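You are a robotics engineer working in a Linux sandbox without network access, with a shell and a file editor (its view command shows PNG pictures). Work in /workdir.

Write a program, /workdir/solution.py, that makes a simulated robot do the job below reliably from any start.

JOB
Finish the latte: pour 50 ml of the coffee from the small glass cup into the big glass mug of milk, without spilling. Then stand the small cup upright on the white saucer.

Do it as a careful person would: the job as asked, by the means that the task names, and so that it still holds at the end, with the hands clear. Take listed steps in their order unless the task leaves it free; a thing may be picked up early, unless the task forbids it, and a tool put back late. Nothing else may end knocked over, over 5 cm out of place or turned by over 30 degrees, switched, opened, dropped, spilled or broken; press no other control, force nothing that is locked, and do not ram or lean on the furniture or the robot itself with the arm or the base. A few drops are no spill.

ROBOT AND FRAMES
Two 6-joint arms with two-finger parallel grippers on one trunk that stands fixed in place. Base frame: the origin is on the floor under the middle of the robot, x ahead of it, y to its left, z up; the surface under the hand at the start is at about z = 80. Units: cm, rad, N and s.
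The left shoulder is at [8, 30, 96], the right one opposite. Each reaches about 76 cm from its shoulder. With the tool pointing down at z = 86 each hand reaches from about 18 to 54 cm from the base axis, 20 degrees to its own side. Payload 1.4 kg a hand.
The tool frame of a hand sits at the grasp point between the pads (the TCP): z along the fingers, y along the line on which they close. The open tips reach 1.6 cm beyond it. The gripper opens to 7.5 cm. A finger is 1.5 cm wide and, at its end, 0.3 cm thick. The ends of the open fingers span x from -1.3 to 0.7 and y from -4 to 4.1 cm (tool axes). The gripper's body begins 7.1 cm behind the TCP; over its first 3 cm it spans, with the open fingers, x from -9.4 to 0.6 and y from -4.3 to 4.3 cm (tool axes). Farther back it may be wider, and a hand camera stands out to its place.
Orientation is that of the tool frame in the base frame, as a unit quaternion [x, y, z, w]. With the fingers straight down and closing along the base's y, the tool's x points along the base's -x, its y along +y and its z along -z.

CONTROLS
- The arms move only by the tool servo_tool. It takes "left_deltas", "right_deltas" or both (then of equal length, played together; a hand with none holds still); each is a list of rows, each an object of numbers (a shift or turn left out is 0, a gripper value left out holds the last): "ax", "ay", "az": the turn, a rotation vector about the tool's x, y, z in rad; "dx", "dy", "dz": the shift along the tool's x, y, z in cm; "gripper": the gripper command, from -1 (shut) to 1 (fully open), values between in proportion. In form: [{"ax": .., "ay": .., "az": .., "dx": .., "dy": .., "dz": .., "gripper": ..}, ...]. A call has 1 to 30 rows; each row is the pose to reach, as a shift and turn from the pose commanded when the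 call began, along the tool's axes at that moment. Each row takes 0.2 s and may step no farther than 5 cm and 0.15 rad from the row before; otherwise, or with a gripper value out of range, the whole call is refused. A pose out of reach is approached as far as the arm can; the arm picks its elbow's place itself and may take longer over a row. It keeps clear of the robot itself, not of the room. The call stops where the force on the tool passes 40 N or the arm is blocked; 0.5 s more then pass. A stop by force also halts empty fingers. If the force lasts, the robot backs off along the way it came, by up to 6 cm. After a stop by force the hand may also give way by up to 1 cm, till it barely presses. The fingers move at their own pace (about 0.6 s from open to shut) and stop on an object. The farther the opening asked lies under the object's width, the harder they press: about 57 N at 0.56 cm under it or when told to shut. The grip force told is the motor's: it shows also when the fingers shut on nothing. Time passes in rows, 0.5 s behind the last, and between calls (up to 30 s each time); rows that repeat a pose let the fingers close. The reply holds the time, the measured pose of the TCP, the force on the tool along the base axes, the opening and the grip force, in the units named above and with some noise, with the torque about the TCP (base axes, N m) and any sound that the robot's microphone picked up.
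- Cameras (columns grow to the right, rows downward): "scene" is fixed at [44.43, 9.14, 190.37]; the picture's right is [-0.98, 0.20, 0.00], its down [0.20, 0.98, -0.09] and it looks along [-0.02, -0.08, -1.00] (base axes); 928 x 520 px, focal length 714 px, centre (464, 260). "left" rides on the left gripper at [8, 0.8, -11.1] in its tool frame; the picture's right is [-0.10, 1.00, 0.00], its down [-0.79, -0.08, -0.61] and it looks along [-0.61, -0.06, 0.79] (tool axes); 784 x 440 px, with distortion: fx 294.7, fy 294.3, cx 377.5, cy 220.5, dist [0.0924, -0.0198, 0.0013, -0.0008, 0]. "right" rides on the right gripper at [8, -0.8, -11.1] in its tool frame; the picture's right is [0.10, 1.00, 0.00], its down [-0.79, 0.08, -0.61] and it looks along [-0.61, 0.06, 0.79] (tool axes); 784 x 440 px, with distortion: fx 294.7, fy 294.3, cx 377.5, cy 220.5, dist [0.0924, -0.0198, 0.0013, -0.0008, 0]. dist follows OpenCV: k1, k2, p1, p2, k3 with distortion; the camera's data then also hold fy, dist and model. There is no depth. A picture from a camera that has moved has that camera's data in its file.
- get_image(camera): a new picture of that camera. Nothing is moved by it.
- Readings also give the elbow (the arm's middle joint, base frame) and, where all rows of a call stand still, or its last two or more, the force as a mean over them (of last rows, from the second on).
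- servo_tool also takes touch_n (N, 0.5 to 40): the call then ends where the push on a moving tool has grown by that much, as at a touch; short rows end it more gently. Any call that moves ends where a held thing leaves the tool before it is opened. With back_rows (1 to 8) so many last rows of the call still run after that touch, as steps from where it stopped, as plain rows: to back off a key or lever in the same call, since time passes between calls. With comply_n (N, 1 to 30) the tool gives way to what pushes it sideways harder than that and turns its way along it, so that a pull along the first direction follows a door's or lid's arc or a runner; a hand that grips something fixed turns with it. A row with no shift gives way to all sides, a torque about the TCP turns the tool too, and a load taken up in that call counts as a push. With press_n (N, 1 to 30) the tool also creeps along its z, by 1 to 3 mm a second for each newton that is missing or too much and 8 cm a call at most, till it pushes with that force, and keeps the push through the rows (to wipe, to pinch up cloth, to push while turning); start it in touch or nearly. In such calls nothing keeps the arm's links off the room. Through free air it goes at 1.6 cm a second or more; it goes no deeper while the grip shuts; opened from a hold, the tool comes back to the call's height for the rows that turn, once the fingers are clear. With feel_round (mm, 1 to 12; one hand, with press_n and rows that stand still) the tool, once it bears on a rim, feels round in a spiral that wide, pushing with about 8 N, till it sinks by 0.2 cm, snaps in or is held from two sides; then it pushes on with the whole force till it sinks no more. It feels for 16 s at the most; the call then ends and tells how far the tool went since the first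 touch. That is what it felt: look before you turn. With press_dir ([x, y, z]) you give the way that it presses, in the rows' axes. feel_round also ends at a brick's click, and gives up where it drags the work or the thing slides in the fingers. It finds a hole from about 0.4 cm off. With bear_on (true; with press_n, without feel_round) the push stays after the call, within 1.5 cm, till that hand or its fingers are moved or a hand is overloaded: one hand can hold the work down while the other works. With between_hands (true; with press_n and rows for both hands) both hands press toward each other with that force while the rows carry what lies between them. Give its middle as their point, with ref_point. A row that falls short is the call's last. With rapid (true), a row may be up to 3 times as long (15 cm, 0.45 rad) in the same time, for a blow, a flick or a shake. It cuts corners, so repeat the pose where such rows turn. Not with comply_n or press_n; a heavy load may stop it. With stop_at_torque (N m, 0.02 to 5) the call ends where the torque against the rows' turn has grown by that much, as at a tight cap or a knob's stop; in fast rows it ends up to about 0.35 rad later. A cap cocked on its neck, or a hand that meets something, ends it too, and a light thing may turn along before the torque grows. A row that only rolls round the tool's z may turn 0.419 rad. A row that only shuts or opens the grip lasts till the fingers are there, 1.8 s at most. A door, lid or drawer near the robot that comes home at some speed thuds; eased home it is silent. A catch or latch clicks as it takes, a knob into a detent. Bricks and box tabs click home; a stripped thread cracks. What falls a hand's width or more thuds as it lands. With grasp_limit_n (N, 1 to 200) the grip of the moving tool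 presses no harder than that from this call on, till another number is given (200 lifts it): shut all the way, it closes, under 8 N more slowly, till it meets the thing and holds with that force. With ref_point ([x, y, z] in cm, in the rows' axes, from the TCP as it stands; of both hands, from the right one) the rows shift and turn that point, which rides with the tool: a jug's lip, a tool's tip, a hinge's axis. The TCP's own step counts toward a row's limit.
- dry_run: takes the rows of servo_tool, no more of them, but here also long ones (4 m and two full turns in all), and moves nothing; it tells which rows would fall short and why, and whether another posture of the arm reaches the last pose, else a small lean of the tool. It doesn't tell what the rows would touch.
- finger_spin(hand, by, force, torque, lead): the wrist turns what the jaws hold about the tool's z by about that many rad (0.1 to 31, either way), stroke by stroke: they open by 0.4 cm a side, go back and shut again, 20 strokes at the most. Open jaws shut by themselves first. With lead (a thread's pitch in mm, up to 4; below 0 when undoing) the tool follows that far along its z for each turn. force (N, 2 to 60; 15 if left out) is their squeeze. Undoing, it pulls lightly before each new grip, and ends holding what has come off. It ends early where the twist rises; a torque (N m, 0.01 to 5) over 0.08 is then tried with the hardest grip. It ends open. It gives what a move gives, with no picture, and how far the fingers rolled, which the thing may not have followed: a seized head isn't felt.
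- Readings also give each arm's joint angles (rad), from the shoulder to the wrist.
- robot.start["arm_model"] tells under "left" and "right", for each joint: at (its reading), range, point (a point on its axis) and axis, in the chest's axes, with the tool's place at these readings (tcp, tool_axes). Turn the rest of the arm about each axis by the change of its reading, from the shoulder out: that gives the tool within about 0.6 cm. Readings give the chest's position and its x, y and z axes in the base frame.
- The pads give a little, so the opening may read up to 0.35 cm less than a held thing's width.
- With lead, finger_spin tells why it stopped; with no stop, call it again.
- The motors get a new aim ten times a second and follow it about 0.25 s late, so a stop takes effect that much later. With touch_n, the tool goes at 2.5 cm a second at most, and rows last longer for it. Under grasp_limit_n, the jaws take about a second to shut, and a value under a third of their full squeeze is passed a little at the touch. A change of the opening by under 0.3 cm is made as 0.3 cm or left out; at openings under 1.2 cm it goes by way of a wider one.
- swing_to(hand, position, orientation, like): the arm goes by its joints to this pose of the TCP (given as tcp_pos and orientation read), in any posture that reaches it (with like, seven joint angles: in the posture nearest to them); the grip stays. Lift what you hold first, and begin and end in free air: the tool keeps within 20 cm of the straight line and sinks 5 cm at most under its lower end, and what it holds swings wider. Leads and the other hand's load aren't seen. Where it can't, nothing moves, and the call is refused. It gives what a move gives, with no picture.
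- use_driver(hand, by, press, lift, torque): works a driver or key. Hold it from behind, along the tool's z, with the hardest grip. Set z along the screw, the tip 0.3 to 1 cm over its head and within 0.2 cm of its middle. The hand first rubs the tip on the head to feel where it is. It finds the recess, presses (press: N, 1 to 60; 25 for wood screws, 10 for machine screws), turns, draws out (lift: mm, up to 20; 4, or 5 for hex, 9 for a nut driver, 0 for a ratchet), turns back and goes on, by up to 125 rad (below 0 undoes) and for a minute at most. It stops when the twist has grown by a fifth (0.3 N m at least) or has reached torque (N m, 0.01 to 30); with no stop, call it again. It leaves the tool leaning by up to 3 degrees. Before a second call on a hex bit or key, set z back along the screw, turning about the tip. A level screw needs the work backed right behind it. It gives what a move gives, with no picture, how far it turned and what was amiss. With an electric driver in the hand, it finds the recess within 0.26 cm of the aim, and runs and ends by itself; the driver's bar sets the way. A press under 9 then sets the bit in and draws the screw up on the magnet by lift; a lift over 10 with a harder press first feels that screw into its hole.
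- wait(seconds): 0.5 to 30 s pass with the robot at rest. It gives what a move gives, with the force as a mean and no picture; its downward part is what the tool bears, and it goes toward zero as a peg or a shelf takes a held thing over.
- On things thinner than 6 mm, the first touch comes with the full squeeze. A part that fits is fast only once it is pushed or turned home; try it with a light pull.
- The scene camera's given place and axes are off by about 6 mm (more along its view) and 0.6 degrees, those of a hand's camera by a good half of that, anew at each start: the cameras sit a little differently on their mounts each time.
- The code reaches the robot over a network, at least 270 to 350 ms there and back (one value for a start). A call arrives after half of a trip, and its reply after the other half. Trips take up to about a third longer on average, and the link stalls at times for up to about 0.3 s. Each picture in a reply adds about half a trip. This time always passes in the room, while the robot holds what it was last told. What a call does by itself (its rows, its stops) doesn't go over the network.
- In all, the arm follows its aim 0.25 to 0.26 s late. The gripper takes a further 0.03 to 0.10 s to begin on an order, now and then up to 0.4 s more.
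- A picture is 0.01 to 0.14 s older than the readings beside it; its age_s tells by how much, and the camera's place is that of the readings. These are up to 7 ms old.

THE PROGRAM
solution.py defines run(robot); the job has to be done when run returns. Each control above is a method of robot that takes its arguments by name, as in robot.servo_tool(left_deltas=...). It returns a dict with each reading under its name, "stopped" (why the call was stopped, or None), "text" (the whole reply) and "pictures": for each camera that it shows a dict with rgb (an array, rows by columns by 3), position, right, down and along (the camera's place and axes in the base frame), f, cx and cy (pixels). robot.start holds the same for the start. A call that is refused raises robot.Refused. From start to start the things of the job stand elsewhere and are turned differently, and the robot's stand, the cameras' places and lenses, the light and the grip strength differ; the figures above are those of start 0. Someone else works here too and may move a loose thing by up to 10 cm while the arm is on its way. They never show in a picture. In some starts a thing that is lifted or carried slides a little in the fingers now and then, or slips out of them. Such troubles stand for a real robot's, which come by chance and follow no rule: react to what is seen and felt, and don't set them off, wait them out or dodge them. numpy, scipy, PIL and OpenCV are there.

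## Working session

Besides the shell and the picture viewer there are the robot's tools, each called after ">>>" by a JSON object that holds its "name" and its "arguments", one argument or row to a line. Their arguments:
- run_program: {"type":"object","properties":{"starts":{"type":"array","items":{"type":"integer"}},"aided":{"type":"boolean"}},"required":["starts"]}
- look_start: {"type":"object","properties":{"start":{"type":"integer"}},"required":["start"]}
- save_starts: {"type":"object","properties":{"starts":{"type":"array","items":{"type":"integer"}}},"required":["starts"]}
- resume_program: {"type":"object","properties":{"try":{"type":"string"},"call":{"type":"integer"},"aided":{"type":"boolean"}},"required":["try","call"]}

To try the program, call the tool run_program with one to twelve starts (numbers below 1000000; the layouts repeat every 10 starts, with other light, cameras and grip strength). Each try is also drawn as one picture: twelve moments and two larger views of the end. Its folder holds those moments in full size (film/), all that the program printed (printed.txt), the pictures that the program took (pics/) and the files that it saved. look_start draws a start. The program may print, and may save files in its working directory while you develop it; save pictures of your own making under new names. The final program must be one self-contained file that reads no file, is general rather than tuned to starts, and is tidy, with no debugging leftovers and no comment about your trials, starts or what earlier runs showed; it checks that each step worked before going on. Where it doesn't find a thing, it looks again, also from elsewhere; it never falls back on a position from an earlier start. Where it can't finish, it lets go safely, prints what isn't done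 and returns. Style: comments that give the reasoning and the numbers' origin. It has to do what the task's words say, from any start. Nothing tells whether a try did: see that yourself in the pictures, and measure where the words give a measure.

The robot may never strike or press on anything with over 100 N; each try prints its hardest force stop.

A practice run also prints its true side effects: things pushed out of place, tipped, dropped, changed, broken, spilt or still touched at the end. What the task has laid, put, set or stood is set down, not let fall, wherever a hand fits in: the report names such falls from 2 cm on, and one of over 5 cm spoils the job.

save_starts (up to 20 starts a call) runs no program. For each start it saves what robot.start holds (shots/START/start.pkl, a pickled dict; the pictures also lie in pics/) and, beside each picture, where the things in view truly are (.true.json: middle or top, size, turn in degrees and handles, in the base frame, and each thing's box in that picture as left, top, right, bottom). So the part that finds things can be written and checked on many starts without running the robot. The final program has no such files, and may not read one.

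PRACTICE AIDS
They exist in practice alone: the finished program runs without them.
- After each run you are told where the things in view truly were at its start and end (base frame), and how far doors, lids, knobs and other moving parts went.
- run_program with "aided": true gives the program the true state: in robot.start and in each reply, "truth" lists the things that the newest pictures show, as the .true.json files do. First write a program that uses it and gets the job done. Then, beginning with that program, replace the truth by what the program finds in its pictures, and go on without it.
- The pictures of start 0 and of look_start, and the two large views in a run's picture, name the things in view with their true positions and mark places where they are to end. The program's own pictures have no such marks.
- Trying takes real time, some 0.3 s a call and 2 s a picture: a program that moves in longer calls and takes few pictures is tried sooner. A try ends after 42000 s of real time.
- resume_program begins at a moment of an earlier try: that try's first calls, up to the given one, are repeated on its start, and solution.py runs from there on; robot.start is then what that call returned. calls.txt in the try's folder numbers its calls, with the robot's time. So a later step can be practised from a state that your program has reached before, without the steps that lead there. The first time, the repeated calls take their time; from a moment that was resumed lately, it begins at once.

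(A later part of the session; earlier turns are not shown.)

View /workdir/dev/lv026.png

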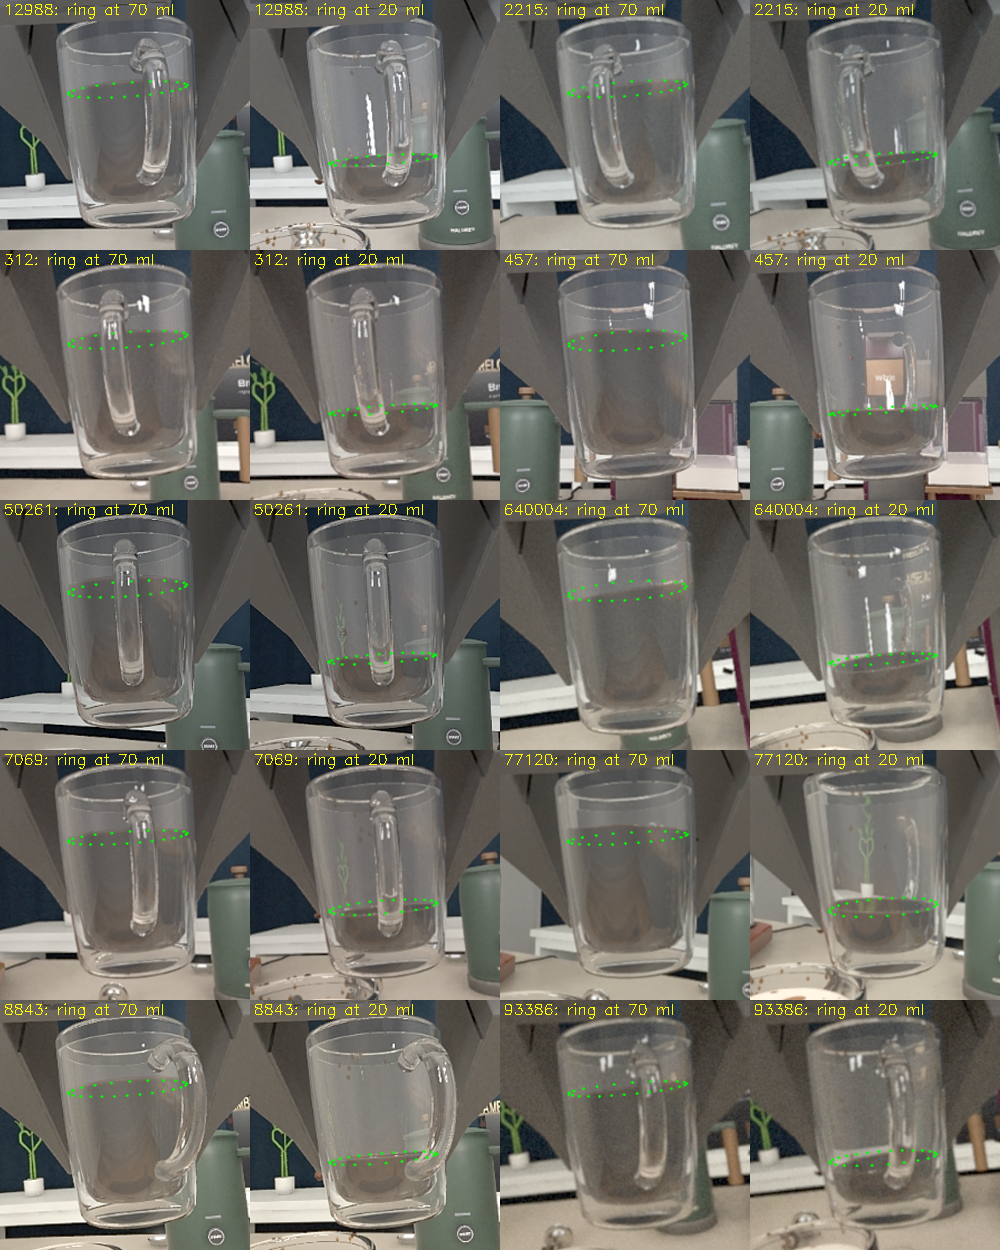

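View /workdir/dev/st025.png

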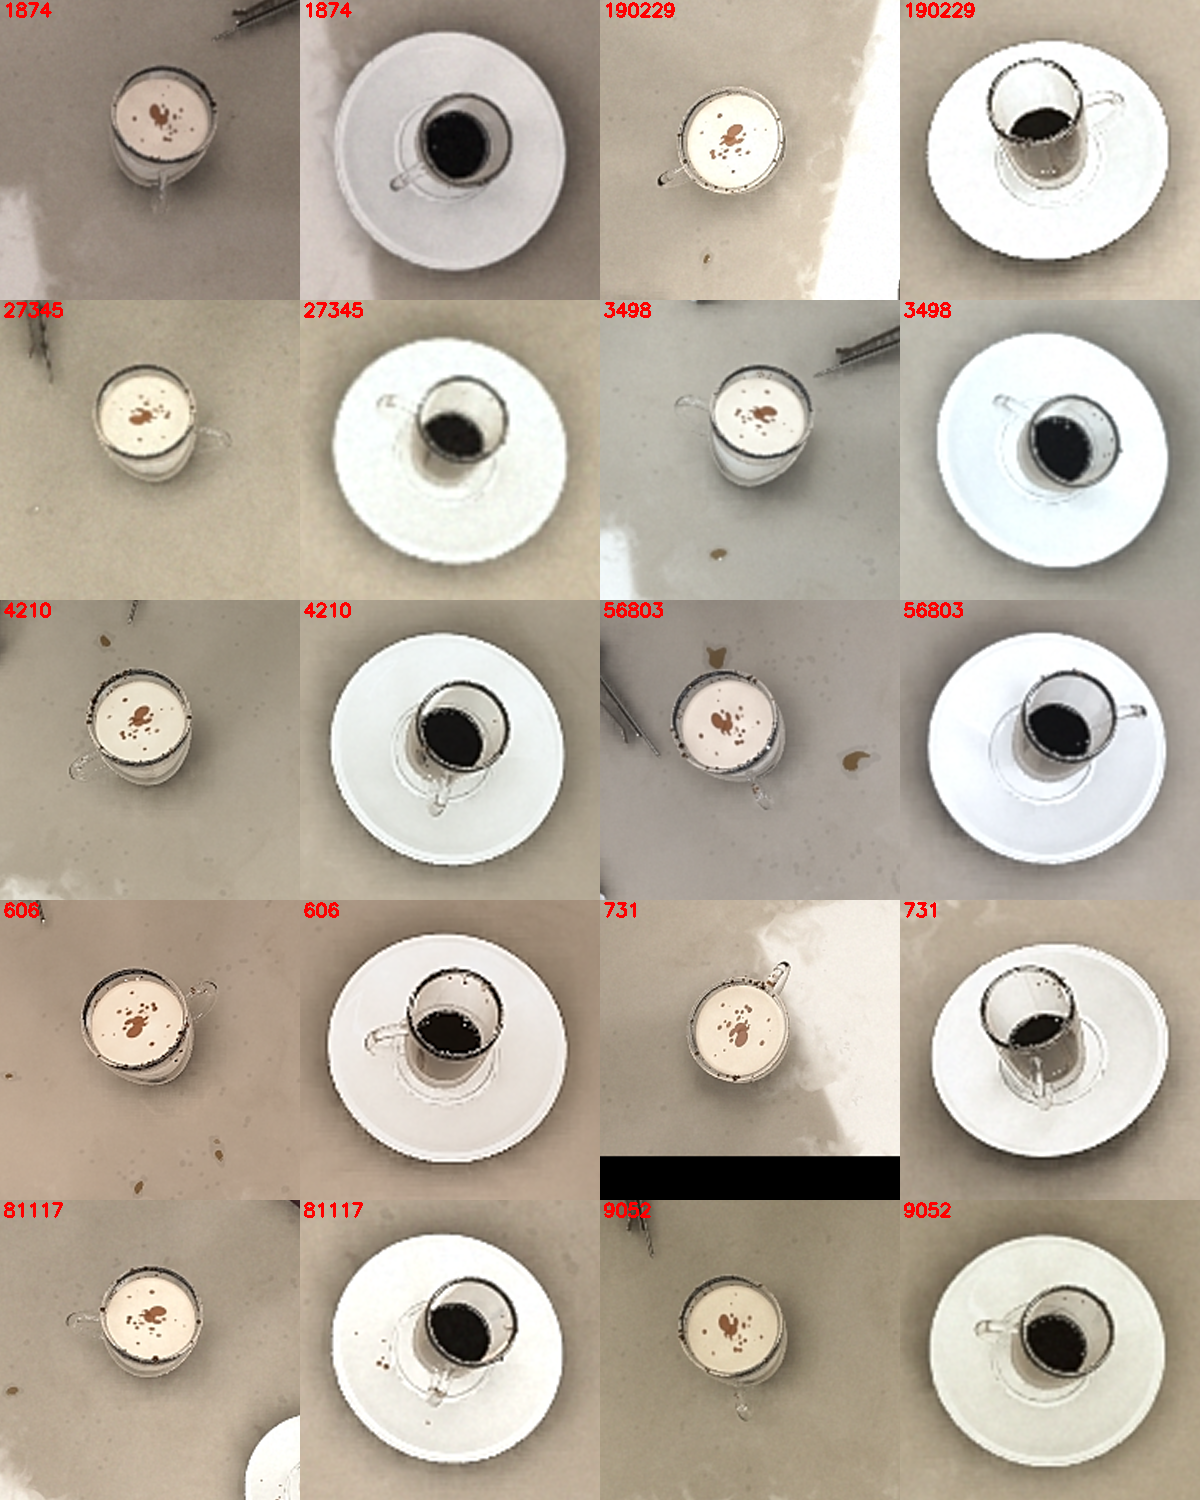

